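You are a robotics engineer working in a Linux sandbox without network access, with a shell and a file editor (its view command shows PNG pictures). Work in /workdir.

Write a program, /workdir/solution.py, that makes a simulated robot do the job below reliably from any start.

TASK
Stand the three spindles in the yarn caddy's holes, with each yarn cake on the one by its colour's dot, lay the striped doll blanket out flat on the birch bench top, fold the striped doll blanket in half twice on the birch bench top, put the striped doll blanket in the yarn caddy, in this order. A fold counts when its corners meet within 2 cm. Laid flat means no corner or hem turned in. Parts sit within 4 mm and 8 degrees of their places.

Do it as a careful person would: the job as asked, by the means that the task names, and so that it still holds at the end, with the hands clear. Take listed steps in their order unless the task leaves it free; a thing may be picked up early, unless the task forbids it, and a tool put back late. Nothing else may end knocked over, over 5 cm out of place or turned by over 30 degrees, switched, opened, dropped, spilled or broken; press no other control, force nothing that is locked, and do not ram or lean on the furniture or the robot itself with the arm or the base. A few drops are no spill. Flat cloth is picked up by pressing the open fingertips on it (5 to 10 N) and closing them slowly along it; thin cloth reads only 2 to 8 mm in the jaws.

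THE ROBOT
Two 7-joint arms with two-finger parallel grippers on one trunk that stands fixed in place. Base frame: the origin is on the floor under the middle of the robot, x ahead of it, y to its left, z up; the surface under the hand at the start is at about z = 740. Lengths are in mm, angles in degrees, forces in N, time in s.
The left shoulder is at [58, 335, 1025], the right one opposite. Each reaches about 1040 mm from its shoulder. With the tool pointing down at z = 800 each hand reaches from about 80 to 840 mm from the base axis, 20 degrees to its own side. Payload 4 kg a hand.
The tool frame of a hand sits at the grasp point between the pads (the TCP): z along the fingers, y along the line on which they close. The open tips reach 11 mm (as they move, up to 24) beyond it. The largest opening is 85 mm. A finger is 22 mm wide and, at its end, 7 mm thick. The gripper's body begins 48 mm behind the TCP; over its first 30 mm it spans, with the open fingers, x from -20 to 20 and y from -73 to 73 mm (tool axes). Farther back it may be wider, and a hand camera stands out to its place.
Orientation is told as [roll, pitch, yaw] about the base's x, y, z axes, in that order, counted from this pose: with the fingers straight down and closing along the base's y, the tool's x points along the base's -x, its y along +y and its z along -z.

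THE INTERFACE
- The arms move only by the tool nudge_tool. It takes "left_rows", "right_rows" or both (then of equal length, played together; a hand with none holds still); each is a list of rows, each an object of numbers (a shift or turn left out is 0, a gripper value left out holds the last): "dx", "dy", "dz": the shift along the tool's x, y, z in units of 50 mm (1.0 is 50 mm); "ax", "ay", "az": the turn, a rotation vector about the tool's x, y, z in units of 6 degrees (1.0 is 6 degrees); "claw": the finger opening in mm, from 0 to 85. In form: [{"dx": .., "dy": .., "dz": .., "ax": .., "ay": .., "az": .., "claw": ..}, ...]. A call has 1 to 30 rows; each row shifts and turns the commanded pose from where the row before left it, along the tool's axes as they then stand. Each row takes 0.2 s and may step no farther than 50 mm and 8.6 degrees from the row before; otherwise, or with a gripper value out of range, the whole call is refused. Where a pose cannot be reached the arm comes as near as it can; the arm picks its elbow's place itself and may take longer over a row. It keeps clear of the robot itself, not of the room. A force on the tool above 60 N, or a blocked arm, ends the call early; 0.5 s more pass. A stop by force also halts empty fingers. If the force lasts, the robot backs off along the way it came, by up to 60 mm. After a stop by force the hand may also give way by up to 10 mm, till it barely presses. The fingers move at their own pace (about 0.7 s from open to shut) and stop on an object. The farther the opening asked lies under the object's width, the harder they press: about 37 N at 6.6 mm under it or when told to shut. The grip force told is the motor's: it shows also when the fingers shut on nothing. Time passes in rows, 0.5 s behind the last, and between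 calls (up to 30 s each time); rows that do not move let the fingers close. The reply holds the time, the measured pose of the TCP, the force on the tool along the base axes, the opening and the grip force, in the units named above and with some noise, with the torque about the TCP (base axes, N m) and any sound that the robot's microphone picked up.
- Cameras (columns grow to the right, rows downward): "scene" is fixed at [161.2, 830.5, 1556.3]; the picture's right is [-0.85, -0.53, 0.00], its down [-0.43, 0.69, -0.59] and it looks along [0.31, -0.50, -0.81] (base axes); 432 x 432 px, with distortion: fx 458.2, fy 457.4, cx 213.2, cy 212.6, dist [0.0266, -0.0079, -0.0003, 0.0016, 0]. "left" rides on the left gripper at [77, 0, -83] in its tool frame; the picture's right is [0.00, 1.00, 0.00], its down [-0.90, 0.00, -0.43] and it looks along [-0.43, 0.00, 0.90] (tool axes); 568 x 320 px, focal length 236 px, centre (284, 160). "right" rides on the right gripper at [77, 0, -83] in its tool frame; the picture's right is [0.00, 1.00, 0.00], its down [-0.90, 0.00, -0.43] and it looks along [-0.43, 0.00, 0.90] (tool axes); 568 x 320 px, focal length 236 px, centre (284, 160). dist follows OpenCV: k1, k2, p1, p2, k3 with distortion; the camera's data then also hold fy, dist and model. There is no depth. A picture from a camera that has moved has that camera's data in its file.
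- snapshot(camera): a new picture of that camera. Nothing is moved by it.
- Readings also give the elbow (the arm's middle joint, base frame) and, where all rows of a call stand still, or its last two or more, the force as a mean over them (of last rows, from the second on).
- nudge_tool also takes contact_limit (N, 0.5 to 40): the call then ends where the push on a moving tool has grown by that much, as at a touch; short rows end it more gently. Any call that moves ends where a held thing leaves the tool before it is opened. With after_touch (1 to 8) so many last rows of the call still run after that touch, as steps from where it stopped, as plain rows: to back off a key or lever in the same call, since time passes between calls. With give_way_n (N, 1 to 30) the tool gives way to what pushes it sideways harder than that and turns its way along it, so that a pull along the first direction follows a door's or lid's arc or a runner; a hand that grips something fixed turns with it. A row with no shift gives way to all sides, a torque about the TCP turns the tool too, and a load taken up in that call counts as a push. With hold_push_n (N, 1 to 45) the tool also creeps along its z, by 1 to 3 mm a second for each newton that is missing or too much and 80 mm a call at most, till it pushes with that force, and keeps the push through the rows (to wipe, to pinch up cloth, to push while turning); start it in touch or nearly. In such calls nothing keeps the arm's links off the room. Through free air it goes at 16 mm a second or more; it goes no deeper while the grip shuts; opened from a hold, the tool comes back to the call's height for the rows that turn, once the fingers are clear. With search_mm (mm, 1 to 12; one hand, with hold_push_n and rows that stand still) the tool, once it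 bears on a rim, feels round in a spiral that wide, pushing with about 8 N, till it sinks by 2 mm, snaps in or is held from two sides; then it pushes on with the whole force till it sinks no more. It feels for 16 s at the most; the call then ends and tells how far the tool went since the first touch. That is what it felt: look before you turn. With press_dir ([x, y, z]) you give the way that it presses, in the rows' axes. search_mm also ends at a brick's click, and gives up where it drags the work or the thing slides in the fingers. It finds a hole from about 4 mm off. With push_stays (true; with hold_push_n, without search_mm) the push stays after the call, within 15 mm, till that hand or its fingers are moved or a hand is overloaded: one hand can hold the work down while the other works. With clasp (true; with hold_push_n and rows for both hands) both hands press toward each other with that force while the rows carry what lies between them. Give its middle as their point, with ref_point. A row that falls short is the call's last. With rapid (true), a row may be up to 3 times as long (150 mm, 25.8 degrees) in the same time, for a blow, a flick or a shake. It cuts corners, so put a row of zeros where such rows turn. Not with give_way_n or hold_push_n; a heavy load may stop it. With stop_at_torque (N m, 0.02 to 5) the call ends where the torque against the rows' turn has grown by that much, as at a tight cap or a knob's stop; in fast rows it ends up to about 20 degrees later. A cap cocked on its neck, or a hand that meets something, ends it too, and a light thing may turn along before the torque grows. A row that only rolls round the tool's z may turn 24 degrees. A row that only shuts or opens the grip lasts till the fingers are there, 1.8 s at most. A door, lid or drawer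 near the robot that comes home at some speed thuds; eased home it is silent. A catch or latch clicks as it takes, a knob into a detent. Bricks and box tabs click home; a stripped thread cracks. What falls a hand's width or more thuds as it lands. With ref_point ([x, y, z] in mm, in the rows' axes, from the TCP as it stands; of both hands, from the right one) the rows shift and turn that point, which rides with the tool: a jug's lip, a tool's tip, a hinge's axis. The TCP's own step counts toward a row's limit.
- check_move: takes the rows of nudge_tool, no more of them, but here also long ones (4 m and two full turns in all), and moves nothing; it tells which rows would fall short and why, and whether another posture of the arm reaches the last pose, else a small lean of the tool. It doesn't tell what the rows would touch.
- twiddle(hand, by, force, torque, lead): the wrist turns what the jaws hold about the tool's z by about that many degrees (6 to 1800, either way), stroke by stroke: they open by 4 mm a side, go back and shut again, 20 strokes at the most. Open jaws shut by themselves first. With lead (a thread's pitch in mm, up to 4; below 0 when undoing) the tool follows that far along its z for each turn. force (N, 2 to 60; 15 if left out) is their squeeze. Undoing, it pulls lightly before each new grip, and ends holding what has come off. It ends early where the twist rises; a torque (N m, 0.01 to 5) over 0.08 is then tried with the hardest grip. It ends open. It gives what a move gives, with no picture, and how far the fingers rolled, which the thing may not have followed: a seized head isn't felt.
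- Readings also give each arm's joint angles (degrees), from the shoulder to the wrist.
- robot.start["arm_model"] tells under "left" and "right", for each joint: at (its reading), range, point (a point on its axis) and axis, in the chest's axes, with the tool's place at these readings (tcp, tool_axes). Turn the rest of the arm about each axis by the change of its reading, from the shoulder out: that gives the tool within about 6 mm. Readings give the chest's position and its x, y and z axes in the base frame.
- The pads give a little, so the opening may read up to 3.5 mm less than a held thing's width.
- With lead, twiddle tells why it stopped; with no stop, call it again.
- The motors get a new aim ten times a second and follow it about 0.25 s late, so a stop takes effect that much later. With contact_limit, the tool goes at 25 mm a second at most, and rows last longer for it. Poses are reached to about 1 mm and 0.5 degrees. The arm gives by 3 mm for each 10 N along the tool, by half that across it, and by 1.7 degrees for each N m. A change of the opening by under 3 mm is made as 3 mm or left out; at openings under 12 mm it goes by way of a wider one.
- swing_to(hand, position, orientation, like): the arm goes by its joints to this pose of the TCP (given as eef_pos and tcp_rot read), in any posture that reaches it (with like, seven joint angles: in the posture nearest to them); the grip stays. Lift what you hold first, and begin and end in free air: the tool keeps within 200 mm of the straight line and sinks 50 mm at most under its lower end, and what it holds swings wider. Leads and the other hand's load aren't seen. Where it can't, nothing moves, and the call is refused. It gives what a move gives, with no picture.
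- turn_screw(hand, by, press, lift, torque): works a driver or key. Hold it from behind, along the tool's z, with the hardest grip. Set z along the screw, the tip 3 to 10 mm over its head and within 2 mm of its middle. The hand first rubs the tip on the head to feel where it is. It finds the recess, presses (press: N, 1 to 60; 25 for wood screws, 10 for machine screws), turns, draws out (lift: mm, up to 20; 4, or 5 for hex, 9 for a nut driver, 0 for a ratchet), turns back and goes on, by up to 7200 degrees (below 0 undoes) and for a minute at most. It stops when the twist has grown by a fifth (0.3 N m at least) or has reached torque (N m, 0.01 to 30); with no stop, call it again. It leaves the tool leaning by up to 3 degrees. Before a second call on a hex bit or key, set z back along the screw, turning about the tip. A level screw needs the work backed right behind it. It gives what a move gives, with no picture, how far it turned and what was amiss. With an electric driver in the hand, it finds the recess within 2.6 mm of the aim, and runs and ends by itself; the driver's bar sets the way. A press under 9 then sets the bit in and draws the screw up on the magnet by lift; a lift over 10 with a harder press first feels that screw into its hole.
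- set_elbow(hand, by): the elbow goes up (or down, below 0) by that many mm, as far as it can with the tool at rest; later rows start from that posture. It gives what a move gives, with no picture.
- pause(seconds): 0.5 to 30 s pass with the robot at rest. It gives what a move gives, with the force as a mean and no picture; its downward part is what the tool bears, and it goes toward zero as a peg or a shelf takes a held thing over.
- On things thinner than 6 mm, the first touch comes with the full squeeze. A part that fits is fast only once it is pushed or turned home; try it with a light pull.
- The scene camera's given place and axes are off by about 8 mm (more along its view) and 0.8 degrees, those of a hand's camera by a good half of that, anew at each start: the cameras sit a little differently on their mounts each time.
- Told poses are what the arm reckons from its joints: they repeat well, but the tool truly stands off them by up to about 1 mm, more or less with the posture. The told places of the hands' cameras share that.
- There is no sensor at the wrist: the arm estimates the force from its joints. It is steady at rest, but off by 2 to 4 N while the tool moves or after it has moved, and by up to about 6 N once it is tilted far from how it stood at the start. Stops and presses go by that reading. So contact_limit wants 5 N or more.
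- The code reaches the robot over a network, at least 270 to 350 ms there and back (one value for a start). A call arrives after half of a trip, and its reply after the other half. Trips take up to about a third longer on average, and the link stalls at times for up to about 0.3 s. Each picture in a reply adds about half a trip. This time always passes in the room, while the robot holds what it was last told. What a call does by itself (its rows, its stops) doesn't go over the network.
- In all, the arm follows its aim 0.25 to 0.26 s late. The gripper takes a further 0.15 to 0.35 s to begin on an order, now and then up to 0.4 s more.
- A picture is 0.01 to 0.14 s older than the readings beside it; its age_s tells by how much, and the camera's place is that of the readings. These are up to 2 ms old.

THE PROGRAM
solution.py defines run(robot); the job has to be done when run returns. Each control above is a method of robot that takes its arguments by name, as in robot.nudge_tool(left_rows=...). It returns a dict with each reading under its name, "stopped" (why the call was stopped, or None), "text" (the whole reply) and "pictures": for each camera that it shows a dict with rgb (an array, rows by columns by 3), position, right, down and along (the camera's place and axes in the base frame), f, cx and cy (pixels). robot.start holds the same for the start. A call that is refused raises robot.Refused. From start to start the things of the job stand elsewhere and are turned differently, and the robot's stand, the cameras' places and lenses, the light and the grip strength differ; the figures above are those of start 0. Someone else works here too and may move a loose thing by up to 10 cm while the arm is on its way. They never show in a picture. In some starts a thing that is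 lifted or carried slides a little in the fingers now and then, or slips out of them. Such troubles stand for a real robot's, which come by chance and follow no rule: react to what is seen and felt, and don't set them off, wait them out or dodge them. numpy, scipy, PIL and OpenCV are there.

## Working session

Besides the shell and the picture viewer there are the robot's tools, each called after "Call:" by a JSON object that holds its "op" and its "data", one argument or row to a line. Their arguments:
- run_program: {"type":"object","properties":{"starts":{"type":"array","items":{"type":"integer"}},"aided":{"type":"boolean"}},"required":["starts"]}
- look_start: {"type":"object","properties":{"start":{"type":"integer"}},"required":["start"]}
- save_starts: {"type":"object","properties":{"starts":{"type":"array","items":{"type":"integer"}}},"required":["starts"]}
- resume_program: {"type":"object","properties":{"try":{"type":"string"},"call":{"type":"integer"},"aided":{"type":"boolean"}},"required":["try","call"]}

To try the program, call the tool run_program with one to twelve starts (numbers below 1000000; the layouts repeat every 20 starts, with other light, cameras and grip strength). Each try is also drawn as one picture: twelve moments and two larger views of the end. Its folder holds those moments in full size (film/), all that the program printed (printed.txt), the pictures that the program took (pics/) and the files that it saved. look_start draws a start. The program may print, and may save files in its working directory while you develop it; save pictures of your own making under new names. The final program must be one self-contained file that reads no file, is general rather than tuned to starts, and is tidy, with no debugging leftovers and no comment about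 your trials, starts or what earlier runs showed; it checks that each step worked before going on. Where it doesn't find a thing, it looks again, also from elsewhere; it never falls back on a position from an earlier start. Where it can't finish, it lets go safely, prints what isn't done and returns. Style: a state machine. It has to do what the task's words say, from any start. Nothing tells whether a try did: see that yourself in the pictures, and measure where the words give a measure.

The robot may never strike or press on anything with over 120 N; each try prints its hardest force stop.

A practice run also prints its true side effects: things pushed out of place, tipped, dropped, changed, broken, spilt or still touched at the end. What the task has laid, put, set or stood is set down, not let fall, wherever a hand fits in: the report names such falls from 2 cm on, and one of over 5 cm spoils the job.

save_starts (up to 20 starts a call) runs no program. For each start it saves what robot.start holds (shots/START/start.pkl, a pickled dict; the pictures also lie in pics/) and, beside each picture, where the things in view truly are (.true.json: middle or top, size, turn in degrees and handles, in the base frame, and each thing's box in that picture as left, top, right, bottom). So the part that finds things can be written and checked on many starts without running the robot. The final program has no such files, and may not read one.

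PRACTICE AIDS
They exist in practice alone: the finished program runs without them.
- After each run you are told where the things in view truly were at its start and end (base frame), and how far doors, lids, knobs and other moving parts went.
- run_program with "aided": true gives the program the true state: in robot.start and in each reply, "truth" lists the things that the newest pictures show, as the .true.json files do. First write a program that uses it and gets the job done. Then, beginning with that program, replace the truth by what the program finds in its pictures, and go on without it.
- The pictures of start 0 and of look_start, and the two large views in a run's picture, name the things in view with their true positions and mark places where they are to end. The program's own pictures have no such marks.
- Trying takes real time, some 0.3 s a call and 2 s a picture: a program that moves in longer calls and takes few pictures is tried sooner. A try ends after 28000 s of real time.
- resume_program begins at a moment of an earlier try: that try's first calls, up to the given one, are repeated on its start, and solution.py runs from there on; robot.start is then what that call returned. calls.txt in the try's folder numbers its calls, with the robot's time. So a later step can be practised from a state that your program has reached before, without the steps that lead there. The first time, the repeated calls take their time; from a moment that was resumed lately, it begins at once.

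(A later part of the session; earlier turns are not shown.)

```bash
cd /workdir && cat src/f_blanket.py src/g_job.py
```

```text
# ---------------------------------------------------------------- spreading, folding and stowing the blanket

FAR_HEM = 665.0            # both hands reach the whole blanket when its far hem lies here
BLANKET_SEARCH = ((450, 80), (450, -150), (480, 300), (650, 100), (450, 550))
FOLD_SHIFT = 6.5           # the inner layer needs less cloth round the second crease, so it is laid aside by this
SECOND_NIP = 0.42          # the second fold takes its edge at this share of the way from the hems to the crease
PACKET_LENGTH, PACKET_WIDTH, PACKET_THICKNESS = 168.0, 142.0, 12.0
STOW_OPENING, LEAVE_OPENING = 40.0, 50.0
CARRY_HEIGHT = 1060.0
GRAZING = (18, 14, 11, 8, 5.5, 3, 0)  # heights at which to try for the top layer alone
# By the layers to be taken: the bite, the opening to begin with, the height aimed at with the outer fingertip,
# how much higher the inner one stands, and the hand's greatest lean.
NIPS = {1: (34, 42, 1, 0, 0), 2: (34, 42, -2.5, 5, 12), 4: (50, 56, -4, 16, 28)}
# Ways of the fingertips as (distance, height over the ground), the distance counted from where the edge is to end.
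LAY_WAY = ((280, 235), (350, 345), (346, 326), (310, 290), (262, 210), (180, 115), (87, 37), (27, 21))
# In a fold the fingers may also trail by an angle, so that an inner layer does not hang in a loop ahead.
FIRST_FOLD_WAY = ((297, 53, 0), (247, 105, 0), (172, 128, 0), (108, 108, 0), (69, 63, 0), (50, 38, 0), (43, 24, 0))
SECOND_FOLD_WAY = ((235, 46, 0), (196, 86, 8), (141, 106, 15), (87, 91, 17), (49, 56, 11), (33, 26, 0))
# Ways of the inner fingertip with the folded blanket, the distance counted inward from its corner.
LIFT_WAY = ((55, 45), (109, 135), (204, 235))
STOW_WAY = ((179, 220), (166, 168), (74, 65), (24, 26), (39, 4))
LEAVE_WAY = ((9, 29), (9, 110))


class Nip:
    """How a hand takes an edge of cloth: one fingertip pins it, a bite inside the edge, and the other sweeps it up.

    The side is 1 where the hand's camera is to the left of the outward direction, else -1.  On thick cloth the
    hand leans outward, so that the outer fingertip still reaches the ground.
    """

    def __init__(self, hand, edge, outward, side, layers=1, tilt=0.0, ground=BENCH):
        self.hand, self.edge, self.outward, self.side = hand, np.array(edge, float), unit(outward), side
        self.tilt, self.ground = tilt, ground
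        self.heading = bearing(outward) + 90 * side
        self.bite, self.widest, self.press, self.thickness, self.most_lean = NIPS[layers]

    def pose(self, inward, height, opening=5.0):
        """The pose with the inner fingertip so far inside the edge, and the outer one so high over the ground."""
        lean = min(math.asin(min(1, self.thickness / (opening + 6.5))), math.radians(self.most_lean))
        place = at(self.edge - inward * self.outward, self.ground + height + (opening + 6.5) * math.sin(lean))
        inner_tip = np.array([0, -self.side * opening / 2, tip_reach(opening)])
        return holding(inner_tip, place, self.heading, self.tilt, self.side * math.degrees(lean))

    def ready(self, height):
        return self.pose(self.bite, height, self.widest)

    def carrying(self, tips, heading, trail=0.0):
        """The pose with the shut fingertips at a place, and swung outward by an angle."""
        return holding(tip_reach(0) * UP, tips, heading, self.tilt, -self.side * trail)

    def along(self, way):
        return [self.pose(inward, height, PACKET_THICKNESS) for inward, height in way]

    def closing(self, height):
        return [np.r_[self.pose(self.bite, self.press + height, opening), opening if opening > 8 else 0]
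                for opening in np.r_[np.arange(self.widest - 4, 11, -4), 6]]


class BlanketWork:
    """The states that spread the blanket, fold it twice and lay it in the caddy's tray."""

    def __init__(self, body, eyes, caddy_work):
        self.body, self.eyes, self.caddy_work = body, eyes, caddy_work
        self.shape, self.stowed = CRUMPLED, False
        self.place = np.array(BLANKET_SEARCH[0], float)
        self.stripes = self.corners = None
        self.spreads = self.hem_spreads = self.setbacks = 0
        self.way_down = {}

    def undone(self):
        return [step for step, done in (('lay the blanket out flat', self.shape >= FLAT),
                                        ('fold it in half twice', self.shape == QUARTERED),
                                        ('put it in the caddy', self.stowed)) if not done]

    def start(self):
        return self.survey

    def look(self, place, distance=500):
        self.body.park('right')
        target = at(place - [distance / 14, 0], BENCH)
        view = self.eyes.look_at('left', target, distance, -bearing(place - self.body.chain['left'].base))
        return Stripes(view, place, BENCH + 6, self.caddy_work.caddy.top_gear())

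    def survey(self):
        """Find the blanket, see how it lies and choose what comes next."""
        for place in (self.place, *np.array(BLANKET_SEARCH, float)):
            stripes = self.look(place)
            if stripes.found:
                break
        else:
            raise Setback('the blanket does not show')
        if not stripes.whole or norm(stripes.centre() - place) > 70:
            stripes = self.look(stripes.centre(), 540)
        if not stripes.found:
            raise Setback('the blanket does not show')
        self.stripes, self.place = stripes, stripes.centre()
        log('survey', self.place, stripes.whole, [len(hem) for hem in stripes.hems()]); corners()  #DBG
        caddy = self.caddy_work.caddy
        if caddy.beyond(stripes.points).min() < 0:
            self.stowed = (self.shape == QUARTERED and caddy.in_tray(stripes.points).mean() > 0.995
                           and stripes.corners(STOWED, TRAY_FLOOR) is not None)
            log('STOWED', self.stowed, caddy.in_tray(stripes.points).mean(), caddy.own(stripes.points).min(0), caddy.own(stripes.points).max(0))  #DBG
            if self.stowed:
                return None
            self.shape = CRUMPLED
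            return self.spread
        for shape in range(min(self.shape + 1, QUARTERED), CRUMPLED, -1):
            self.corners = stripes.corners(shape)
            if self.corners is not None:
                log('SHAPE', shape, self.corners.reshape(4, 2).round().astype(int).tolist())  #DBG
                self.shape, self.hem_spreads = shape, 0
                return {FLAT: self.fold_once, HALVED: self.fold_twice, QUARTERED: self.stow}[shape]
        self.shape = CRUMPLED
        return self.spread

    # ---- holding cloth

    def can_carry(self, nips, ways):
        """Whether the hands can take the cloth by these nips and go on along these ways."""
        points = self.caddy_work.obstacles()
        stops = {nip.hand: [nip.ready(100), nip.ready(0), nip.pose(nip.bite, 0), *ways[nip.hand]] for nip in nips}
        stops = {hand: stops.get(hand, [self.body.parked(hand)] * len(stops[nips[0].hand])) for hand in HANDS}
        return all(hand_clearance(nip.ready(0), nip.widest, points) > 3 for nip in nips) and self.body.can_follow(stops)

    def reach_over(self, nips):
        """Bring hands over their nips.  The one nearer to the robot goes first, since it lies under the other's arm."""
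        body, nips = self.body, sorted(nips, key=lambda nip: nip.edge[0] + 60 * (nip.hand == 'right'))
        if nips[0].hand == 'right':
            body.park('left')
        for nip in nips:
            body.travel(nip.hand, nip.ready(100), opening=nip.widest)
            body.raise_elbow(nip.hand, 8)
        if self.shape > CRUMPLED and self.stripes.has_moved(self.eyes.look('left')):
            raise Setback('the blanket has been moved')

    def pinch(self, nips, heights=(0,)):
        """Take edges of the cloth, at the first of some heights where the fingers catch it."""
        body = self.body
        self.reach_over(nips)
        body.go_both({nip.hand: [nip.ready(25 + 2 * heights[0])] for nip in nips})
        for height in heights:
            if body.move({nip.hand: [nip.ready(nip.press + height)] for nip in nips}, pace=5,
                         contact_limit=10 if height else 22):
                for nip in nips:
                    nip.ground += max(0, body.aim[nip.hand][2] - nip.ready(2 + height)[2])
            self.way_down.update({nip.hand: [body.aim[nip.hand]] for nip in nips})
            body.go_both({nip.hand: nip.closing(height) for nip in nips})
            body.grip(0, *(nip.hand for nip in nips))
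            log('   pinch', height, [(nip.hand, body.opening(nip.hand)) for nip in nips])  #DBG
            nips = [nip for nip in nips if body.opening(nip.hand) < 2.2]
            if not nips:
                return
            body.grip(nips[0].widest, *(nip.hand for nip in nips))
        raise Setback('the fingers have missed the cloth')

    def release(self, opening, aside):
        """Open the hands, shift them aside while they do, and lift them."""
        body, hands = self.body, list(self.way_down)
        self.way_down = {}
        body.move({hand: [np.r_[shifted(body.aim[hand], at(aside * share, 0)), opening * share]
                          for share in (0.25, 0.5, 0.75, 1, 1, 1)] for hand in hands})
        body.move({hand: [shifted(body.aim[hand], 80 * UP)] for hand in hands})

    def let_go(self):
        """Put down what the hands still hold, and take them away, the farther one first."""
        body = self.body
        self.setbacks += 1
        if self.way_down:
            if body.move(self.way_down, pace=25):
                body.move({hand: [at_height(body.aim[hand], BENCH + 60)] for hand in self.way_down}, contact_limit=8)
            self.release(50, np.zeros(2))
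        for hand in sorted(HANDS, key=lambda hand: -body.aim[hand][0]):
            with contextlib.suppress(Setback):
                body.park(hand)
        return self.survey

    # ---- spreading

    def lane(self):
        """How far to the left the flat blanket keeps best clear of the other things."""
        points = np.vstack([self.stripes.clutter(), self.caddy_work.caddy.solid()[:, :2]])
        beside = points[abs(points[:, 0] - FAR_HEM + BLANKET_LENGTH / 2) < BLANKET_LENGTH / 2 + 45, 1]
        lanes = np.arange(-80, 181, 5.0)
        room = np.min(abs(beside - lanes[:, None]) - BLANKET_WIDTH / 2, axis=1, initial=45)
        lane = lanes[np.argmax(room - 0.1 * abs(lanes - 60))]
        log('   lane', lane, room.max())  #DBG
        return lane

    def hem_holds(self):
        """Ways to take a hem, or else some stripe, with both hands: the nips, their span, and whether it turns over."""
        floor_at = self.caddy_work.caddy.floor_at
        for hem in itertools.chain(self.stripes.hems(), self.stripes.bands()):
            inset = int(np.clip((len(hem) - 140) / 2, 20, 37))
            order = HANDS if hem[0, 1] > hem[-1, 1] else HANDS[::-1]
            for sides, hands in itertools.product(((-1, 1), (1, 1), (-1, -1), (1, -1)), (order, order[::-1])):
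                nips = [Nip(hand, hem[index], -left_of(hem[index + 16] - hem[index - 16]), side, tilt=lean * side,
                            ground=floor_at(hem[index]))
                        for hand, index, side, lean in zip(hands, (inset, len(hem) - 1 - inset), sides, (6, -6))]
                yield nips, len(hem) - 1 - 2 * inset, hands[0] == 'left'

    def tip_holds(self):
        """Ways to take the blanket by one tip and turn it over, to bring a hidden hem to light."""
        for tip, outward in self.stripes.tips(self.place + 25 * toward(137 * self.spreads)):
            for hand, side in itertools.product(HANDS, (1, -1)):
                yield [Nip(hand, tip, outward, side, ground=self.caddy_work.caddy.floor_at(tip))], 0, True

    @staticmethod
    def ways_to_spread(nips, span, over, end, course):
        """The hands' ways up from their nips, together round to a course, and along it to where the edge is to end."""
        middles = [at(end - back * toward(course), BENCH + height * (1 if span else 1.1)) for back, height in LAY_WAY]
        starts = [nip.pose(nip.bite, 90)[:3] for nip in nips]
        middle, ways = np.mean(starts, 0), {}
        for nip, start in zip(nips, starts):
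            spoke, aside = start - middle, course + (90 if nip.hand == 'left' else -90)
            heading = course + 180 * over + 90 * nip.side
            swing = wrap(aside - bearing(spoke)) if span else 0
            turn = swing + wrap(heading - nip.heading - swing)
            ways[nip.hand] = []
            for share in (0, 0.25, 0.5, 0.75):
                out = (norm(spoke) + share * (span / 2 - norm(spoke))) * toward(bearing(spoke) + share * swing)
                ways[nip.hand].append(pose(middle + share * (middles[0] - middle) + at(out, 0),
                                           nip.heading + share * turn, nip.tilt))
            ways[nip.hand] += [nip.carrying(place + at(span / 2 * toward(aside), 0), heading) for place in middles]
        return ways

    def plans_to_spread(self):
        """By a hem the blanket is drawn away from the robot; by a tip to the left, which lays its hems within reach."""
        lane = self.lane()
        for nips, span, over in itertools.chain(self.hem_holds() if self.hem_spreads < 5 else (), self.tip_holds()):
            end, course = (np.array([FAR_HEM, lane]), 0) if span else (np.array([440, lane + 160]), 90)
            ways = self.ways_to_spread(nips, span, over, end, course)
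            if self.can_carry(nips, ways):
                yield nips, span, ways, end, course

    def spread(self):
        """Lift the blanket till it hangs free and draw it out over the bench; after setbacks, by another hold."""
        self.shape = CRUMPLED
        plan = next(itertools.islice(self.plans_to_spread(), self.setbacks // 2 % 4, None), None)
        if plan is None:
            raise Setback('the blanket is out of reach')
        nips, span, ways, end, course = plan
        log('   hold', [(nip.hand, nip.edge, round(nip.heading)) for nip in nips], span)  #DBG
        layered = self.spreads > 0 and self.stripes.cloth.sum() < 0.7 * BLANKET_LENGTH * BLANKET_WIDTH
        self.spreads += 1
        self.hem_spreads = self.hem_spreads + 1 if span else 0
        self.pinch(nips, GRAZING if layered else (0,))
        self.way_down = {hand: way[-4:] for hand, way in ways.items()}
        self.body.go_both({hand: way[:-6] for hand, way in ways.items()}, pace=25)
        self.body.go_both({hand: way[-6:] for hand, way in ways.items()}, pace=25)
        self.release(56, 30 * toward(course))
        self.place, self.setbacks = end - BLANKET_LENGTH / 2 * toward(course), 0
        return self.survey

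    # ---- folding

    def fold(self, nips, ends, way, flick):
        """Carry edges over to where they are to end.  Returns False where that is out of reach."""
        for share in (1, 0.5, 0):
            ways = {nip.hand: [nip.carrying(at(end + back * unit(nip.edge - end), BENCH + height), nip.heading, share * trail)
                               for back, height, trail in way] for nip, end in zip(nips, ends)}
            if self.can_carry(nips, ways):
                break
        else:
            return False
        log('   trail', share)  #DBG
        self.pinch(nips)
        self.way_down = {nip.hand: [ways[nip.hand][2], ways[nip.hand][0], nip.pose(27, 21)] for nip in nips}
        self.body.go_both(ways, pace=25)
        self.release(60, flick * unit(ends[0] - nips[0].edge))
        return True

    def fold_once(self):
        """Lay the far hem on the near one."""
        near, far = (pair[np.argsort(-pair[:, 1])] for pair in self.corners[np.argsort(self.corners[..., 0].sum(1))])
        leftward = unit(far[0] - far[1])
        insets = np.array([-14 * leftward, 14 * leftward])
        nips = [Nip(hand, edge, -left_of(leftward), 1) for hand, edge in zip(HANDS, far + insets)]
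        if leftward[1] < 0.8 or not self.fold(nips, near + insets - FOLD_SHIFT * leftward, FIRST_FOLD_WAY, 25):
            return self.spread
        self.place = (3 * near + far).mean(0) / 4
        return self.survey

    def fold_twice(self):
        """Seen from the hems, lay the left half on the right one."""
        inward = unit(self.corners[1].sum(0) - self.corners[0].sum(0))
        right, left = np.argsort(self.corners.sum(0) @ left_of(inward))
        leftward = unit(self.corners[1, left] - self.corners[1, right])
        nip = Nip('left', [1 - SECOND_NIP, SECOND_NIP] @ self.corners[:, left] - FOLD_SHIFT / 2 * leftward, leftward, -1, 2)
        end = nip.edge - (BLANKET_WIDTH - FOLD_SHIFT / 2) * leftward + 2 * inward
        if not self.fold([nip], [end], SECOND_FOLD_WAY, 0):
            return self.spread
        self.place = nip.edge - 0.75 * BLANKET_WIDTH * leftward
        return self.survey

    # ---- stowing

    @staticmethod
    def packet_nip(corner, inward, side, tilt, ground):
        """The nip along the folded blanket's diagonal, on the corner where its own four corners meet."""
        return Nip('left', corner, -PACKET_LENGTH * inward - PACKET_WIDTH * left_of(inward), side, 4, tilt, ground)

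    def ways_to_stow(self, take):
        """Nips at which the blanket can be set down in the tray, each with its worth."""
        chain, caddy, points = self.body.chain['left'], self.caddy_work.caddy, self.caddy_work.obstacles()
        lift = take.along(LIFT_WAY)
        if not self.can_carry([take], {'left': lift}):
            return
        worth = min(chain.ease(take.pose(take.bite, 0)), 14) - abs(take.tilt) / 2
        for quarter, before_middle in itertools.product(range(4), (0.4, 0.37)):
            inward = toward(caddy.angle + 90 * quarter)
            corner = caddy.point(0, TRAY_MIDDLE) - before_middle * (PACKET_LENGTH * inward + PACKET_WIDTH * left_of(inward))
            put = self.packet_nip(corner, inward, take.side, take.tilt, TRAY_FLOOR)
            way = put.along(STOW_WAY)
            room = min(hand_clearance(way[-1], STOW_OPENING, points),
                       *(hand_clearance(stop, LEAVE_OPENING, points) for stop in put.along(LEAVE_WAY)))
            ease = min(map(chain.ease, (at_height(way[0], CARRY_HEIGHT), *way[::2]))) if room > 2 else 0
            if ease > 4:
                turn = abs(wrap(chain.twist(way[0])) - wrap(chain.twist(lift[-1])))
                log('      way', take.side, take.tilt, quarter, before_middle, 'worth %.0f ease %.0f room %.0f turn %.0f' % (worth, ease, room, turn))  #DBG
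                yield worth + min(ease, 18) + min(room, 8) - turn / 20 + 100 * before_middle, put

    def stow(self):
        """Take the folded blanket by its four corners and lay it in the tray."""
        body = self.body
        self.caddy_work.locate()
        inward = unit(self.corners[1].sum(0) - self.corners[0].sum(0))
        corner = min(self.corners[0], key=lambda corner: corner @ left_of(inward))
        takes = [self.packet_nip(corner, inward, side, -side * tilt, BENCH) for side in (1, -1) for tilt in (0, 6, 11)]
        plans = [(worth, take, put) for take in takes for worth, put in self.ways_to_stow(take)]
        if not plans:
            return self.spread
        worth, take, put = max(plans, key=lambda plan: plan[0])
        log('   stow plan %.0f' % worth, take.side, take.tilt, round(wrap(bearing(-put.outward) - 40.2 - self.caddy_work.caddy.angle)), self.caddy_work.caddy.own(put.edge))  #DBG
        self.pinch([take])
        corners('pinched')  #DBG
        self.way_down = {'left': take.along(STOW_WAY)}
        body.go('left', *take.along(LIFT_WAY), pace=25)
        way = put.along(STOW_WAY)
        body.travel('left', way[0], CARRY_HEIGHT, pace=25)
        self.eyes.look('left'); corners('carried')  #DBG
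        if body.opening('left') < PACKET_THICKNESS / 2:
            raise Setback('the blanket has slipped')
        self.way_down = {'left': way[1:]}
        self.place = self.caddy_work.caddy.point(0, TRAY_MIDDLE)
        body.go('left', *way[1:], pace=25)
        self.way_down = {}
        body.grip(STOW_OPENING, 'left')
        body.go('left', *[np.r_[stop, LEAVE_OPENING] for stop in put.along(LEAVE_WAY)], pace=25)
        return self.survey
# ---------------------------------------------------------------- the job

MOST_STATES = 120


def carry_out(work):
    """The state machine: each state returns the next, or None once the work is done.  Returns whether it is."""
    state = work.start
    for _ in range(MOST_STATES):
        log('STATE', getattr(state, 'func', state).__name__)  #DBG
        try:
            state = state()
        except Setback as setback:
            log('SETBACK', setback)  #DBG
            print(f'Setback: {setback}')
            state = work.let_go
        if state is None:
            return True
    with contextlib.suppress(Setback):
        work.let_go()
    return False


def run(robot):
    body = Body(robot)
    eyes = Eyes(body)
    caddy_work = CaddyWork(body, eyes)
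    blanket_work = BlanketWork(body, eyes, caddy_work)
    # The caddy comes once more at the end, to see that its parts are still in place.
    for work in (caddy_work, blanket_work, caddy_work):
        if not carry_out(work):
            break
    for hand in HANDS:
        with contextlib.suppress(Setback):
            body.park(hand)
    undone = caddy_work.undone() + blanket_work.undone()
    print(f'Not done: {"; ".join(undone)}.' if undone else 'The job is done.')
```

```bash
cd /workdir && cat src/a_core.py src/b_view.py
```

```text
"""Set up the yarn caddy, then spread, fold and stow the doll blanket.

Lengths are in mm and angles in degrees, in the robot's base frame.  A pose is
[x, y, z, heading, tilt, roll]: the heading is the side on which the hand's camera
sits, the tilt swings the fingers from straight down toward the heading, and the
roll swings them to the left of it.
"""
import contextlib
import functools
import itertools
import math

import cv2
import numpy as np
from scipy import ndimage
from scipy.optimize import least_squares
from scipy.spatial.transform import Rotation

HANDS = ('left', 'right')
BENCH = 740.0
SHORT = 'out of reach'
UP = np.array([0.0, 0.0, 1.0])
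FINGERS_DOWN = np.diag([1.0, -1.0, -1.0])
TOLD_ZERO = np.diag([-1.0, 1.0, -1.0])
WRIST_BEHIND_TCP = 310.0
WALL_MARGIN = 85.0
CAMERA_PLACE = np.array([77.0, 0.0, -83.0])
CAMERA_AXES = np.array([[0.0, 1.0, 0.0], [-0.9026, 0.0, -0.4305], [-0.4305, 0.0, 0.9026]]).T
# A hand as a set of balls: place in the tool's frame, and radius.
HAND_BALLS = np.array([(0, 0, -260, 46), (0, 0, -210, 46), (0, 0, -160, 46), (50, 0, -142, 36), (-8, 0, -105, 46),
                       (72, 0, -95, 28), (0, 45, -60, 25), (0, -45, -60, 25), (0, 0, -55, 28), (0, 0, 0, 20)], float)


class Setback(Exception):
    """A step has not worked; the job looks again and goes on from what it finds."""


# ---------------------------------------------------------------- geometry

def norm(vector):
    return float(np.linalg.norm(vector))


def unit(vector):
    return np.asarray(vector, float) / norm(vector)


def toward(angle):
    return np.array([math.cos(math.radians(angle)), math.sin(math.radians(angle))])


def bearing(vector):
    return math.degrees(math.atan2(vector[1], vector[0]))


def left_of(vector):
    return np.array([-vector[1], vector[0]])


def wrap(angle):
    return (angle + 180.0) % 360.0 - 180.0


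def at(point, z):
    return np.array([point[0], point[1], z], float)


def pose(place, heading, tilt=0.0, roll=0.0):
    return np.array([*place, heading, tilt, roll], float)


def shifted(old, by):
    return old + np.r_[by, 0.0, 0.0, 0.0]


def at_height(old, z):
    return np.r_[old[:2], z, old[3:]]


def axes_of(tool):
    return Rotation.from_euler('ZXY', [tool[3], tool[5], -tool[4]], degrees=True).as_matrix() @ FINGERS_DOWN


def pose_from(place, axes):
    heading, roll, tilt = Rotation.from_matrix(axes @ FINGERS_DOWN).as_euler('ZXY', degrees=True)
    return pose(place, heading, -tilt, roll)


def holding(offset, place, heading, tilt=0.0, roll=0.0):
    """The pose that brings a point, given in the tool's frame, to a place."""
    turned = pose(place, heading, tilt, roll)
    return shifted(turned, -axes_of(turned) @ offset)


def tip_reach(opening):
    """How far the fingertips stand beyond the TCP."""
    return float(np.interp(opening, [0, 20, 40, 50, 60, 70, 85], [24, 23.7, 22, 20.5, 18.5, 16, 11]))


def gap_to_segment(points, start, end):
    along = end - start
    share = np.clip((points - start) @ along / max(along @ along, 1e-9), 0, 1)
    return np.linalg.norm(points - start - share[..., None] * along, axis=-1)


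def hand_clearance(tool, opening, points):
    """The least distance from the hand, taken as a set of boxes, to some points; below zero where it covers one."""
    inner, tip = opening / 2, tip_reach(opening)
    boxes = np.array([(-11, 11, inner, inner + 9, tip - 38, tip),          # pads
                      (-17, 17, inner, inner + 34, tip - 65, tip - 38),    # knuckles
                      (-20, 20, 0, 68, -85, -42),                          # links
                      (-53, 40, 0, 30, -125, -75),                         # palm
                      (40, 98, 0, 18, -115, -74),                          # camera
                      (-42, 82, 0, 46, -170, -115),
                      (-46, 46, 0, 46, -330, -170)], float)                # wrist
    local = (points - tool[:3]) @ axes_of(tool)
    local[:, 1] = abs(local[:, 1])
    outside = np.maximum(boxes[:, None, 0::2] - local, local - boxes[:, None, 1::2])
    return float((np.linalg.norm(np.maximum(outside, 0), axis=-1) + np.minimum(outside.max(-1), 0)).min())


# ---------------------------------------------------------------- the arms

class Chain:
    """Kinematics of one arm, from the model that the robot tells."""

    def __init__(self, model, chest):
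        self.at = np.array(model['at'], float)
        self.low, self.high = np.array(model['range'], float).T
        self.point = np.array(model['point'], float) + chest
        self.axis = np.array([unit(axis) for axis in model['axis']])
        self.cross = [np.cross(np.eye(3), axis) for axis in self.axis]
        self.tcp = np.array(model['tcp'], float) + chest
        self.tool = np.array(model['tool_axes'], float).T
        self.base = self.point[0, :2]
        self.wall = math.inf

    def forward(self, joints):
        turn, shift = np.eye(3), np.zeros(3)
        points, axes = [], []
        for point, axis, cross, angle in zip(self.point, self.axis, self.cross, np.radians(joints - self.at)):
            points.append(turn @ point + shift)
            axes.append(turn @ axis)
            own = np.eye(3) + math.sin(angle) * cross + (1 - math.cos(angle)) * cross @ cross
            shift = shift + turn @ (point - own @ point)
            turn = turn @ own
        return turn @ self.tcp + shift, turn @ self.tool, np.array(points), np.array(axes)

    def wrist(self, tool):
        """Where the wrist stands, seen from above and from the arm's base."""
        return (tool[:3] - WRIST_BEHIND_TCP * axes_of(tool)[:, 2])[:2] - self.base

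    def twist(self, tool):
        """The heading counted from straight outward; the last joint ends near half a turn."""
        return tool[3] - bearing(self.wrist(tool))

    def off_wall(self, tool):
        """What hand and wrist have to spare toward the wall on the left."""
        return self.wall - WALL_MARGIN - max(tool[1], self.base[1] + self.wrist(tool)[1])

    def solve(self, tool):
        """Joint angles for a pose, with the elbow high and clear of the limits; None if there are none."""
        wanted = axes_of(tool)
        mirror = math.copysign(1, self.base[1])
        joints = np.array([-mirror * bearing(self.wrist(tool)), 25, 0, 95, 0, 60, -mirror * wrap(self.twist(tool))])
        joints = np.clip(joints, self.low + 10, self.high - 10)
        for count in range(40):
            place, now, points, axes = self.forward(joints)
            error = np.r_[(tool[:3] - place) / 300, Rotation.from_matrix(wanted @ now.T).as_rotvec()]
            jacobian = np.vstack([np.cross(axes, place - points).T / 300, axes.T])
            inverse = jacobian.T @ np.linalg.inv(jacobian @ jacobian.T + 1e-3 * np.eye(6))
            step = inverse @ error
            if count < 32:
                wish = 0.6 * (np.maximum(self.low + 15 - joints, 0) - np.maximum(joints - self.high + 15, 0))
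                wish[2] -= 0.5 * joints[2]
                step += (np.eye(7) - inverse @ jacobian) @ np.radians(wish)
            step *= min(1, 0.5 / (np.abs(step).max() + 1e-9))
            joints = np.clip(joints + np.degrees(step), self.low, self.high)
            if np.abs(step).max() < 5e-3 and np.abs(error).max() < 3e-3:
                break
        return joints if np.abs(error).max() < 5e-3 else None

    def ease(self, tool):
        """Degrees to spare at the tightest joint; below zero where the pose is out of reach."""
        joints = self.solve(tool) if self.off_wall(tool) > 0 else None
        if joints is None:
            return -30.0
        spare = np.minimum(joints - self.low, self.high - joints)
        spare[3] = min(spare[3], joints[3] - 15)
        spare[5] = min(spare[5], joints[5] - 5)
        return float(min(spare.min(), 40 - abs(joints[2]) / 2))

    def balls(self, tool):
        """The arm in a pose that it reaches, as a set of balls: place and radius."""
        points = self.forward(self.solve(tool))[2]
        links = np.vstack([np.linspace(points[1], points[3], 9), np.linspace(points[3], points[5], 8)])
        return np.vstack([np.c_[links, np.full(len(links), 52.0)],
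                          np.c_[tool[:3] + HAND_BALLS[:, :3] @ axes_of(tool).T, HAND_BALLS[:, 3]]])


class Body:
    """Moves the hands by absolute poses and keeps the newest reading."""

    def __init__(self, robot):
        self.robot = robot
        self.reading = robot.start
        chest = np.array(robot.start['chest position'], float)
        self.chain = {hand: Chain(robot.start['arm_model'][hand], chest) for hand in HANDS}
        self.aim = {hand: self.unwound(hand, self.measured(hand)) for hand in HANDS}

    def told(self, hand, name):
        return np.array(self.reading[f'{hand}_{name}'], float)

    def opening(self, hand):
        return float(self.told(hand, 'opening'))

    def measured(self, hand):
        axes = Rotation.from_euler('xyz', self.told(hand, 'tcp_rot'), degrees=True).as_matrix() @ TOLD_ZERO
        return pose_from(self.told(hand, 'eef_pos'), axes)

    def unwound(self, hand, tool):
        """The same pose, its heading counted so that the wrist need not pass its end."""
        twist = self.chain[hand].twist(tool)
        return tool + np.array([0, 0, 0, wrap(twist) - twist, 0, 0])

    def follow(self, hand):
        """Take the measured pose as the commanded one."""
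        now = self.measured(hand)
        now[3] = self.aim[hand][3] + wrap(now[3] - self.aim[hand][3])
        self.aim[hand] = now

    def move(self, ways, pace=40.0, **options):
        """Lead hands through lists of poses, each with an opening as its seventh number if that changes.

        Returns why the robot stopped early, or None.
        """
        rows = {hand: [] for hand in ways}
        for stops in zip(*ways.values()):
            legs = {}
            for hand, stop in zip(ways, stops):
                legs[hand] = np.array(stop[:6]) - self.aim[hand]
                legs[hand][3] = wrap(legs[hand][3])
            count = max(1, *(math.ceil(max(norm(leg[:3]) / pace, abs(leg[3:]).sum() / 8.4)) for leg in legs.values()))
            for (hand, leg), stop in zip(legs.items(), stops):
                for _ in range(count):
                    rows[hand].append(row_between(self.aim[hand], self.aim[hand] + leg / count, *stop[6:]))
                    self.aim[hand] = self.aim[hand] + leg / count
        stopped = None
        for first in range(0, len(rows[hand]), 30):
            self.reading = self.robot.nudge_tool(**{f'{hand}_rows': rows[hand][first:first + 30] for hand in ways},
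                                                 **options)
            stopped = self.reading['stopped'] or (SHORT if SHORT in self.reading['text'] else None)
            if stopped:
                for hand in ways:
                    self.follow(hand)
                break
        return stopped

    def can_follow(self, ways):
        """Whether the hands can go through lists of poses together, clear of their joints' ends and of each other."""
        for hand, way in ways.items():
            twists = np.array([self.chain[hand].twist(stop) for stop in way])
            twists = wrap(twists[0]) + np.r_[0, np.cumsum(wrap(np.diff(twists)))]
            if abs(twists).max() > 168 or any(self.chain[hand].ease(stop) < 4 for stop in way):
                return False
        for stops in zip(*ways.values()) if len(ways) > 1 else ():
            one, other = (self.chain[hand].balls(stop) for hand, stop in zip(ways, stops))
            if (np.linalg.norm(one[:, None, :3] - other[:, :3], axis=-1) - one[:, 3:] - other[:, 3]).min() < 15:
                return False
        return True

    def go(self, hand, *stops, **options):
        """Move one hand through free air."""
        self.go_both({hand: stops}, **options)

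    def go_both(self, ways, **options):
        stopped = self.move(ways, **options)
        if stopped:
            raise Setback(f'a move ended early: {stopped}')

    def grip(self, opening, *hands):
        self.move({hand: [np.r_[self.aim[hand], opening]] for hand in hands})

    def route(self, hand, goal, height):
        """A way up to a height, round the arm's base and the wrist's end, and down to the goal."""
        chain, start = self.chain[hand], self.aim[hand]
        twists = chain.twist(start), wrap(chain.twist(goal))
        turn = twists[1] - twists[0]
        if abs(twists[1]) > 172 and abs(turn) > 180:
            turn = wrap(turn)
        ends = [np.array([norm(chain.wrist(tool)), bearing(chain.wrist(tool)), max(tool[2], height), *tool[4:6]])
                for tool in (start, goal)]
        count = max(1, math.ceil(max(norm(goal[:2] - start[:2]) / 80, abs(turn) / 15, abs(goal[4] - start[4]) / 15)))
        way = [at_height(start, height)] if start[2] < height else []
        for share in np.linspace(0, 1, count + 1)[1:]:
            radius, side, z, tilt, roll = ends[0] + share * (ends[1] - ends[0])
            tool = pose([0, 0, z], side + twists[0] + share * turn, tilt, roll)
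            tool[:2] = chain.base + radius * toward(side) + WRIST_BEHIND_TCP * axes_of(tool)[:2, 2]
            tool[1] += min(0, chain.off_wall(tool))
            way.append(tool)
        return way + ([goal[:6]] if goal[2] < height else [])

    def travel(self, hand, goal, height=900.0, opening=None, pace=40.0):
        """Cross the bench at a height; where the arm gets stuck on the way, it goes by its joints instead."""
        way = self.route(hand, goal, height)
        stopped = self.move({hand: way if opening is None else [np.r_[stop, opening] for stop in way]}, pace)
        if stopped == SHORT:
            self.move({hand: [at_height(self.aim[hand], max(self.aim[hand][2], height + 60))]})
            self.swing(hand, at_height(goal, max(goal[2], height + 60)))
            self.go(hand, goal)
        elif stopped:
            raise Setback(f'a move ended early: {stopped}')
        self.raise_elbow(hand)

    def swing(self, hand, goal):
        joints = self.chain[hand].solve(goal)
        if joints is None:
            raise Setback('a pose is out of reach')
        turn = Rotation.from_matrix(axes_of(goal) @ TOLD_ZERO).as_euler('xyz', degrees=True)
        try:
            self.reading = self.robot.swing_to(hand=hand, position=goal[:3].tolist(), orientation=turn.tolist(),
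                                               like=joints.tolist())
        except self.robot.Refused as refusal:
            raise Setback(f'the arm finds no way: {refusal}')
        self.aim[hand] = self.unwound(hand, self.measured(hand) if self.reading['stopped'] else goal)

    def raise_elbow(self, hand, play=60.0):
        """Bring an elbow that has drifted aside back up."""
        joints = self.chain[hand].solve(self.aim[hand])
        if joints is not None:
            rise = self.chain[hand].forward(joints)[2][3, 2] - self.told(hand, 'elbow')[2]
            if rise > play:
                self.reading = self.robot.set_elbow(hand=hand, by=float(rise + 10))

    def parked(self, hand):
        """A high pose near the arm's base, out of the other hand's way."""
        side = {'left': 0, 'right': -30}[hand]
        return pose(at(self.chain[hand].base + 270 * toward(side), 1080), side)

    def park(self, hand):
        if norm((self.aim[hand] - self.parked(hand))[:3]) > 20:
            self.travel(hand, self.parked(hand), opening=85)

    def rise(self, hand, by):
        self.move({hand: [shifted(self.aim[hand], by * UP)]})

    def feel_in(self, hand, direction):
        """Press what is held on a rim and feel round till it sinks."""
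        press = (direction @ axes_of(self.aim[hand])).tolist()
        self.reading = self.robot.nudge_tool(**{f'{hand}_rows': [{}] * 5}, hold_push_n=10, search_mm=5, press_dir=press)
        self.follow(hand)

    def settle(self, hand, goal):
        """Take out what the arm has missed of a pose."""
        self.follow(hand)
        self.go(hand, goal)


def row_between(start, end, opening=None):
    axes = axes_of(start)
    shift = axes.T @ (end[:3] - start[:3]) / 50
    turn = Rotation.from_matrix(axes.T @ axes_of(end)).as_rotvec(degrees=True) / 6
    row = dict(zip(('dx', 'dy', 'dz', 'ax', 'ay', 'az'), np.r_[shift, turn].tolist()))
    return row if opening is None else dict(row, claw=float(opening))


# ---------------------------------------------------------------- pictures

def between_cells(image, cells):
    values = ndimage.map_coordinates(image, cells.reshape(-1, 2).T, order=1, output=np.float32)
    return values.reshape(cells.shape[:-1])


class View:
    """One picture of a hand's camera.  The mount is that camera's error: a shift and a turn in its own axes."""

    def __init__(self, picture, tool, opening, mount):
        self.rgb = picture['rgb'].astype(np.float32)
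        self.log = np.log(cv2.GaussianBlur(self.rgb, (0, 0), 0.6) + 6)
        self.focus, self.middle = picture['f'], np.array([picture['cx'], picture['cy']])
        self.told_place = np.array(picture['position'], float)
        self.told_axes = np.array([picture['right'], picture['down'], picture['along']], float).T
        self.tool, self.opening = tool, opening
        self.correct(mount)
        self.clear = self.beside_fingers()

    def correct(self, mount):
        self.place = self.told_place + self.told_axes @ mount[:3]
        self.axes = self.told_axes @ Rotation.from_rotvec(mount[3:], degrees=True).as_matrix()

    def pixels(self, points):
        local = (points - self.place) @ self.axes
        return self.middle + self.focus * local[..., :2] / np.maximum(local[..., 2:], 1.0)

    def rays(self, pixels):
        flat = (np.asarray(pixels, float) - self.middle) / self.focus
        return flat @ self.axes[:, :2].T + self.axes[:, 2]

    def on_level(self, pixels, z):
        rays = self.rays(pixels)
        return self.place + rays * (z - self.place[2]) / rays[..., 2:]

    def beside_fingers(self):
        """A mask of the pixels that the fingers do not hide."""
        clear = np.ones(self.rgb.shape[:2], np.uint8)
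        inner, tip = self.opening / 2, tip_reach(self.opening)
        parts = ([(13, inner - 1, tip + 2), (13, inner + 11, tip + 2), (15, inner - 1, tip - 45),
                  (15, inner + 22, tip - 45)],
                 [(18, inner - 8, tip - 40), (18, inner + 34, tip - 40), (22, 0, -52), (22, 80, -60)])
        for side, part in itertools.product((1, -1), parts):
            corners = np.array([(front * x, side * y, z) for x, y, z in part for front in (1, -1)])
            outline = self.pixels(self.tool[:3] + corners @ axes_of(self.tool).T)
            cv2.fillConvexPoly(clear, cv2.convexHull(outline.astype(np.int32)), 0)
        return clear

    def read(self, image, points):
        return between_cells(image, self.pixels(points)[..., ::-1])

    def sample(self, points):
        """The colours seen at a grid of points, and where they are in plain view."""
        where = self.pixels(points).astype(np.float32)
        colours = cv2.remap(self.rgb, where, None, cv2.INTER_LINEAR, borderMode=cv2.BORDER_REPLICATE)
        return colours, cv2.remap(self.clear, where, None, cv2.INTER_NEAREST) > 0


class Plan:
    """A level square of the room as a view shows it from straight above."""

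    def __init__(self, view, middle, z, reach, scale=1.0, angle=0.0):
        self.scale, self.axes = scale, np.array([toward(angle), toward(angle + 90)])
        steps = np.arange(0, 2 * reach + scale / 2, scale) - reach
        self.points = np.asarray(middle[:2]) + np.stack(np.meshgrid(steps, steps, indexing='ij'), -1) @ self.axes
        self.rgb, self.seen = view.sample(np.dstack([self.points, np.full(self.points.shape[:2], z)]))
        self.log = np.log(self.rgb + 6)

    def read(self, image, points):
        return between_cells(image, (points - self.points[0, 0]) @ self.axes.T / self.scale)

    def ring_mean(self, image, inner, outer):
        size = math.ceil(outer / self.scale)
        radius = np.hypot(*np.mgrid[-size:size + 1, -size:size + 1]) * self.scale
        kernel = ((radius >= inner) & (radius <= outer)).astype(np.float32)
        return cv2.filter2D(image, -1, kernel / kernel.sum(), borderType=cv2.BORDER_REPLICATE)

    def peaks(self, score, least, apart, most=12):
        """The places of the highest scores, best first."""
        highest = ndimage.maximum_filter(score, size=2 * round(apart / self.scale) + 1)
        cells = np.argwhere((score == highest) & (score > least))
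        return [self.points[tuple(cell)] for cell in cells[np.argsort(-score[tuple(cells.T)])][:most]]


class Eyes:
    """Takes pictures with the hands' cameras and knows how those sit."""

    def __init__(self, body):
        self.body = body
        self.mount = {hand: np.zeros(6) for hand in HANDS}
        self.offset = np.zeros(3)

    def look(self, hand):
        picture = dict(self.body.robot.snapshot(camera=hand)['pictures'][hand])
        picture['position'] = np.array(picture['position']) - self.offset
        return View(picture, self.body.measured(hand), self.body.opening(hand), self.mount[hand])

    def look_at(self, hand, target, distance, twist=None, loaded=False):
        """A view of a target from above, with the wrist as near to a twist as it gets.  A loaded hand stays shut."""
        chain = self.body.chain[hand]
        twist = chain.twist(self.body.aim[hand]) if twist is None else twist
        choices = sorted(itertools.product(range(-150, 151, 15), (25, 15, 5, -5, 35, 45)),
                         key=lambda choice: abs(choice[0] - twist) + 4 * abs(choice[1] - 25))
        sight = CAMERA_PLACE + distance * CAMERA_AXES @ unit([0, -0.35 if loaded else -0.12, 1])
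        for turn, tilt in choices:
            tool = holding(sight, target, bearing(target[:2] - chain.base) + turn, tilt)
            if abs(wrap(chain.twist(tool))) < 160 and chain.ease(tool) > 14:
                self.body.travel(hand, tool, opening=None if loaded else 85)
                return self.look(hand)
        raise Setback('a place cannot be looked at')

    def align(self, views):
        """Take out the shift between the told places of camera and tool, from views at several headings."""
        rows = np.vstack([np.c_[axes_of(view.tool), np.eye(3)[:, :2]] for view in views])
        apart = np.concatenate([view.told_place - view.tool[:3] for view in views])
        shift = at(np.linalg.lstsq(rows, apart, rcond=None)[0][3:], 0)
        self.offset += shift
        for view in views:
            view.told_place -= shift


def bench_end(view):
    """How far to the left the bench shows, told by the warm hue of its wood."""
    plan = Plan(view, (600, 850), BENCH, 300, 5)
    wood = plan.seen & (plan.log[..., 0] - plan.log[..., 2] > np.where(plan.rgb[..., 0] > 240, 0.05, 0.2))
    return plan.points[0, np.cumprod(wood.sum(0) > 4) > 0, 1].max(initial=0)


# ---------------------------------------------------------------- the caddy

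BLOCK_TOP, RIM_TOP, TRAY_FLOOR = 770.0, 772.0, 746.0
HOLE_PITCH, DOT_BEFORE_HOLE = 80.0, 37.5
CADDY_HALF_WIDTH, WALL, BLOCK_END, TRAY_START, TRAY_END = 128.0, 8.0, 47.0, -49.0, -275.0
TRAY_MIDDLE = (TRAY_START + TRAY_END) / 2
COLOURS = ('blue', 'pink', 'cream')
# Round marks: their radius, and the mix of log red, green and blue in which they stand out from their ground.
SPOTS = {'hole': (4.3, (-0.4, -0.4, -0.2)),
         'blue': (8.7, (-0.9, 0.0, 0.9)), 'pink': (8.7, (1.0, -2.0, 1.0)), 'cream': (8.7, (-1.5, 0.0, 3.0)),
         'blue core': (9.0, (1.0, 0.0, -1.0)), 'pink core': (9.0, (-0.5, 1.5, -1.0)),
         'cream core': (6.8, (-0.3, -0.4, -0.3))}


class Caddy:
    """Its own frame has its origin at the middle hole, x along the holes and y away from the tray."""

    def __init__(self, origin, angle, colours):
        self.origin, self.angle, self.colours = np.array(origin, float), angle, colours

    def point(self, x, y):
        return self.origin + x * toward(self.angle) + y * toward(self.angle + 90)

    def own(self, point):
        return (point[..., :2] - self.origin) @ np.array([toward(self.angle), toward(self.angle + 90)]).T

    def hole(self, index):
        return self.point((index - 1) * HOLE_PITCH, 0)

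    def beyond(self, points):
        """How far points lie outside the caddy's outline."""
        x, y = self.own(points).T
        return np.max([abs(x) - CADDY_HALF_WIDTH, y - BLOCK_END, TRAY_END - WALL - y], axis=0)

    def in_tray(self, points):
        return (self.beyond(points) < -WALL / 2) & (self.own(points)[..., 1] < TRAY_START + WALL / 2)

    def floor_at(self, point):
        if self.beyond(point) > 0:
            return BENCH
        return BLOCK_TOP if self.own(point)[1] > TRAY_START else TRAY_FLOOR

    def solid(self):
        """Points on the top of the walls and of the block."""
        x, y = np.meshgrid(np.linspace(-CADDY_HALF_WIDTH, CADDY_HALF_WIDTH, 33), np.linspace(TRAY_END - WALL, BLOCK_END, 42))
        keep = (abs(x) > CADDY_HALF_WIDTH - WALL - 1) | (y < TRAY_END + 1) | (y > TRAY_START - 3)
        return np.c_[self.point(x[keep][:, None], y[keep][:, None]), np.full(keep.sum(), RIM_TOP)]

    def top_gear(self):
        """The corners of the room over the block that the dots and the cakes take up."""
        return np.array([at(self.point(x, y), z) for x in (-115, 115) for y, z in
                         ((TRAY_START, BLOCK_TOP), (-32, BLOCK_TOP + 42), (35, BLOCK_TOP + 42), (35, BLOCK_TOP))])

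    def marks(self):
        """The holes and dots: kind and place in the caddy's frame."""
        for index, colour in enumerate(self.colours):
            yield 'hole', ((index - 1) * HOLE_PITCH, 0.0)
            yield colour, ((index - 1) * HOLE_PITCH, -DOT_BEFORE_HOLE)


def mark_contrast(plan, kind):
    radius, tint = SPOTS[kind][0], plan.log @ np.float32(SPOTS[kind][1])
    return (plan.ring_mean(tint, 0, 0.75 * radius) - plan.ring_mean(tint, radius + 2.5, radius + 6)) * plan.seen


def find_caddy(view, middle, reach, order=None):
    """The caddy, by its row of three dots and the holes beside them; None where it does not show.

    Once the order of the dots' colours is known, the holes need not show.
    """
    plan = Plan(view, middle, BLOCK_TOP, reach)
    contrast = {kind: mark_contrast(plan, kind) for kind in ('hole', *COLOURS)}
    near = {kind: ndimage.maximum_filter(score, size=7) for kind, score in contrast.items()}
    blueness = plan.ring_mean(plan.log[..., 2] - plan.log[..., 0], 0, 5)
    best, found = 3.9, None
    for blue, pink in itertools.product(*(plan.peaks(contrast[kind], 0.2, 10, 25) for kind in ('blue', 'pink'))):
        for colours in [order] if order else itertools.permutations(COLOURS):
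            step = (blue - pink) / (colours.index('blue') - colours.index('pink'))
            size = norm(step) / HOLE_PITCH
            if abs(size - 1) > 0.12:
                continue
            dots = [pink + (index - colours.index('pink')) * step for index in range(3)]
            holes = [dot + size * DOT_BEFORE_HOLE * left_of(unit(step)) for dot in dots]
            scores = [plan.read(near[kind], dot) for kind, dot in zip(colours, dots)]
            scores += scores if order else [plan.read(near['hole'], hole) for hole in holes]
            total = np.clip(scores, 0, 0.5).sum() * 2
            if total > best and (order or colours[plan.read(blueness, np.array(dots)).argmax()] == 'blue'):
                best, found = total, Caddy(holes[1], bearing(step), colours)
    return found


def spot_middle(plan, kind, play):
    """The middle of a round mark within some play of the plan's middle, or None."""
    radius, middle = SPOTS[kind][0], plan.points.mean((0, 1))
    contrast = mark_contrast(plan, kind) * (np.linalg.norm(plan.points - middle, axis=-1) <= play)
    if contrast.max() < 0.25:
        return None
    spot = plan.points[np.unravel_index(contrast.argmax(), contrast.shape)]
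    shade = plan.rgb.mean(-1) if kind in ('hole', 'cream core') else plan.log @ np.float32(SPOTS[kind][1])
    for _ in range(3):
        away = np.linalg.norm(plan.points - spot, axis=-1)
        inside, around = away < radius + 2.5, (away > radius + 2) & (away < radius + 5)
        if not plan.seen[inside].all():
            return None
        ground, mark = np.median(shade[around]), np.median(shade[away < 0.7 * radius])
        weight = np.clip(((shade - ground) / (mark - ground + 1e-6) - 0.3) / 0.4, 0, 1) * inside
        if not 0.65 < weight.sum() * plan.scale ** 2 / (math.pi * radius ** 2) < 1.4:
            return None
        spot = np.tensordot(weight, plan.points, 2) / weight.sum()
    return spot


def read_marks(view, caddy, play=5.0):
    """For each mark that shows: its place in the caddy's frame and its pixel."""
    found = []
    for kind, own in caddy.marks():
        spot = spot_middle(Plan(view, caddy.point(*own), BLOCK_TOP, play + 16, 0.5), kind, play)
        if spot is not None:
            found.append((own, view.pixels(at(spot, BLOCK_TOP))))
    return found


def fit_caddy(caddy, sightings, mount=None):
    """Fit the caddy to marks read in views and, where a first guess of it is given, the camera's mount too.

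    Returns the caddy, the mount and the mean miss.
    """
    def misses(guess):
        fitted, rows = Caddy(guess[:2], guess[2], caddy.colours), []
        for view, marks in sightings:
            if mount is not None:
                view.correct(guess[3:])
            rows += [view.on_level(pixel, BLOCK_TOP)[:2] - fitted.point(*own) for own, pixel in marks]
        return np.concatenate(rows)

    doubt = np.array([6, 6, 12, 0.6, 0.6, 0.6])
    first = np.r_[caddy.origin, caddy.angle, [] if mount is None else mount]
    best = least_squares(lambda guess: np.r_[misses(guess) / 0.5, guess[3:] / doubt[:len(guess) - 3]], first,
                         loss='soft_l1', f_scale=2.0).x
    return Caddy(best[:2], best[2], caddy.colours), best[3:], float(np.sqrt(np.mean(misses(best) ** 2)))
```

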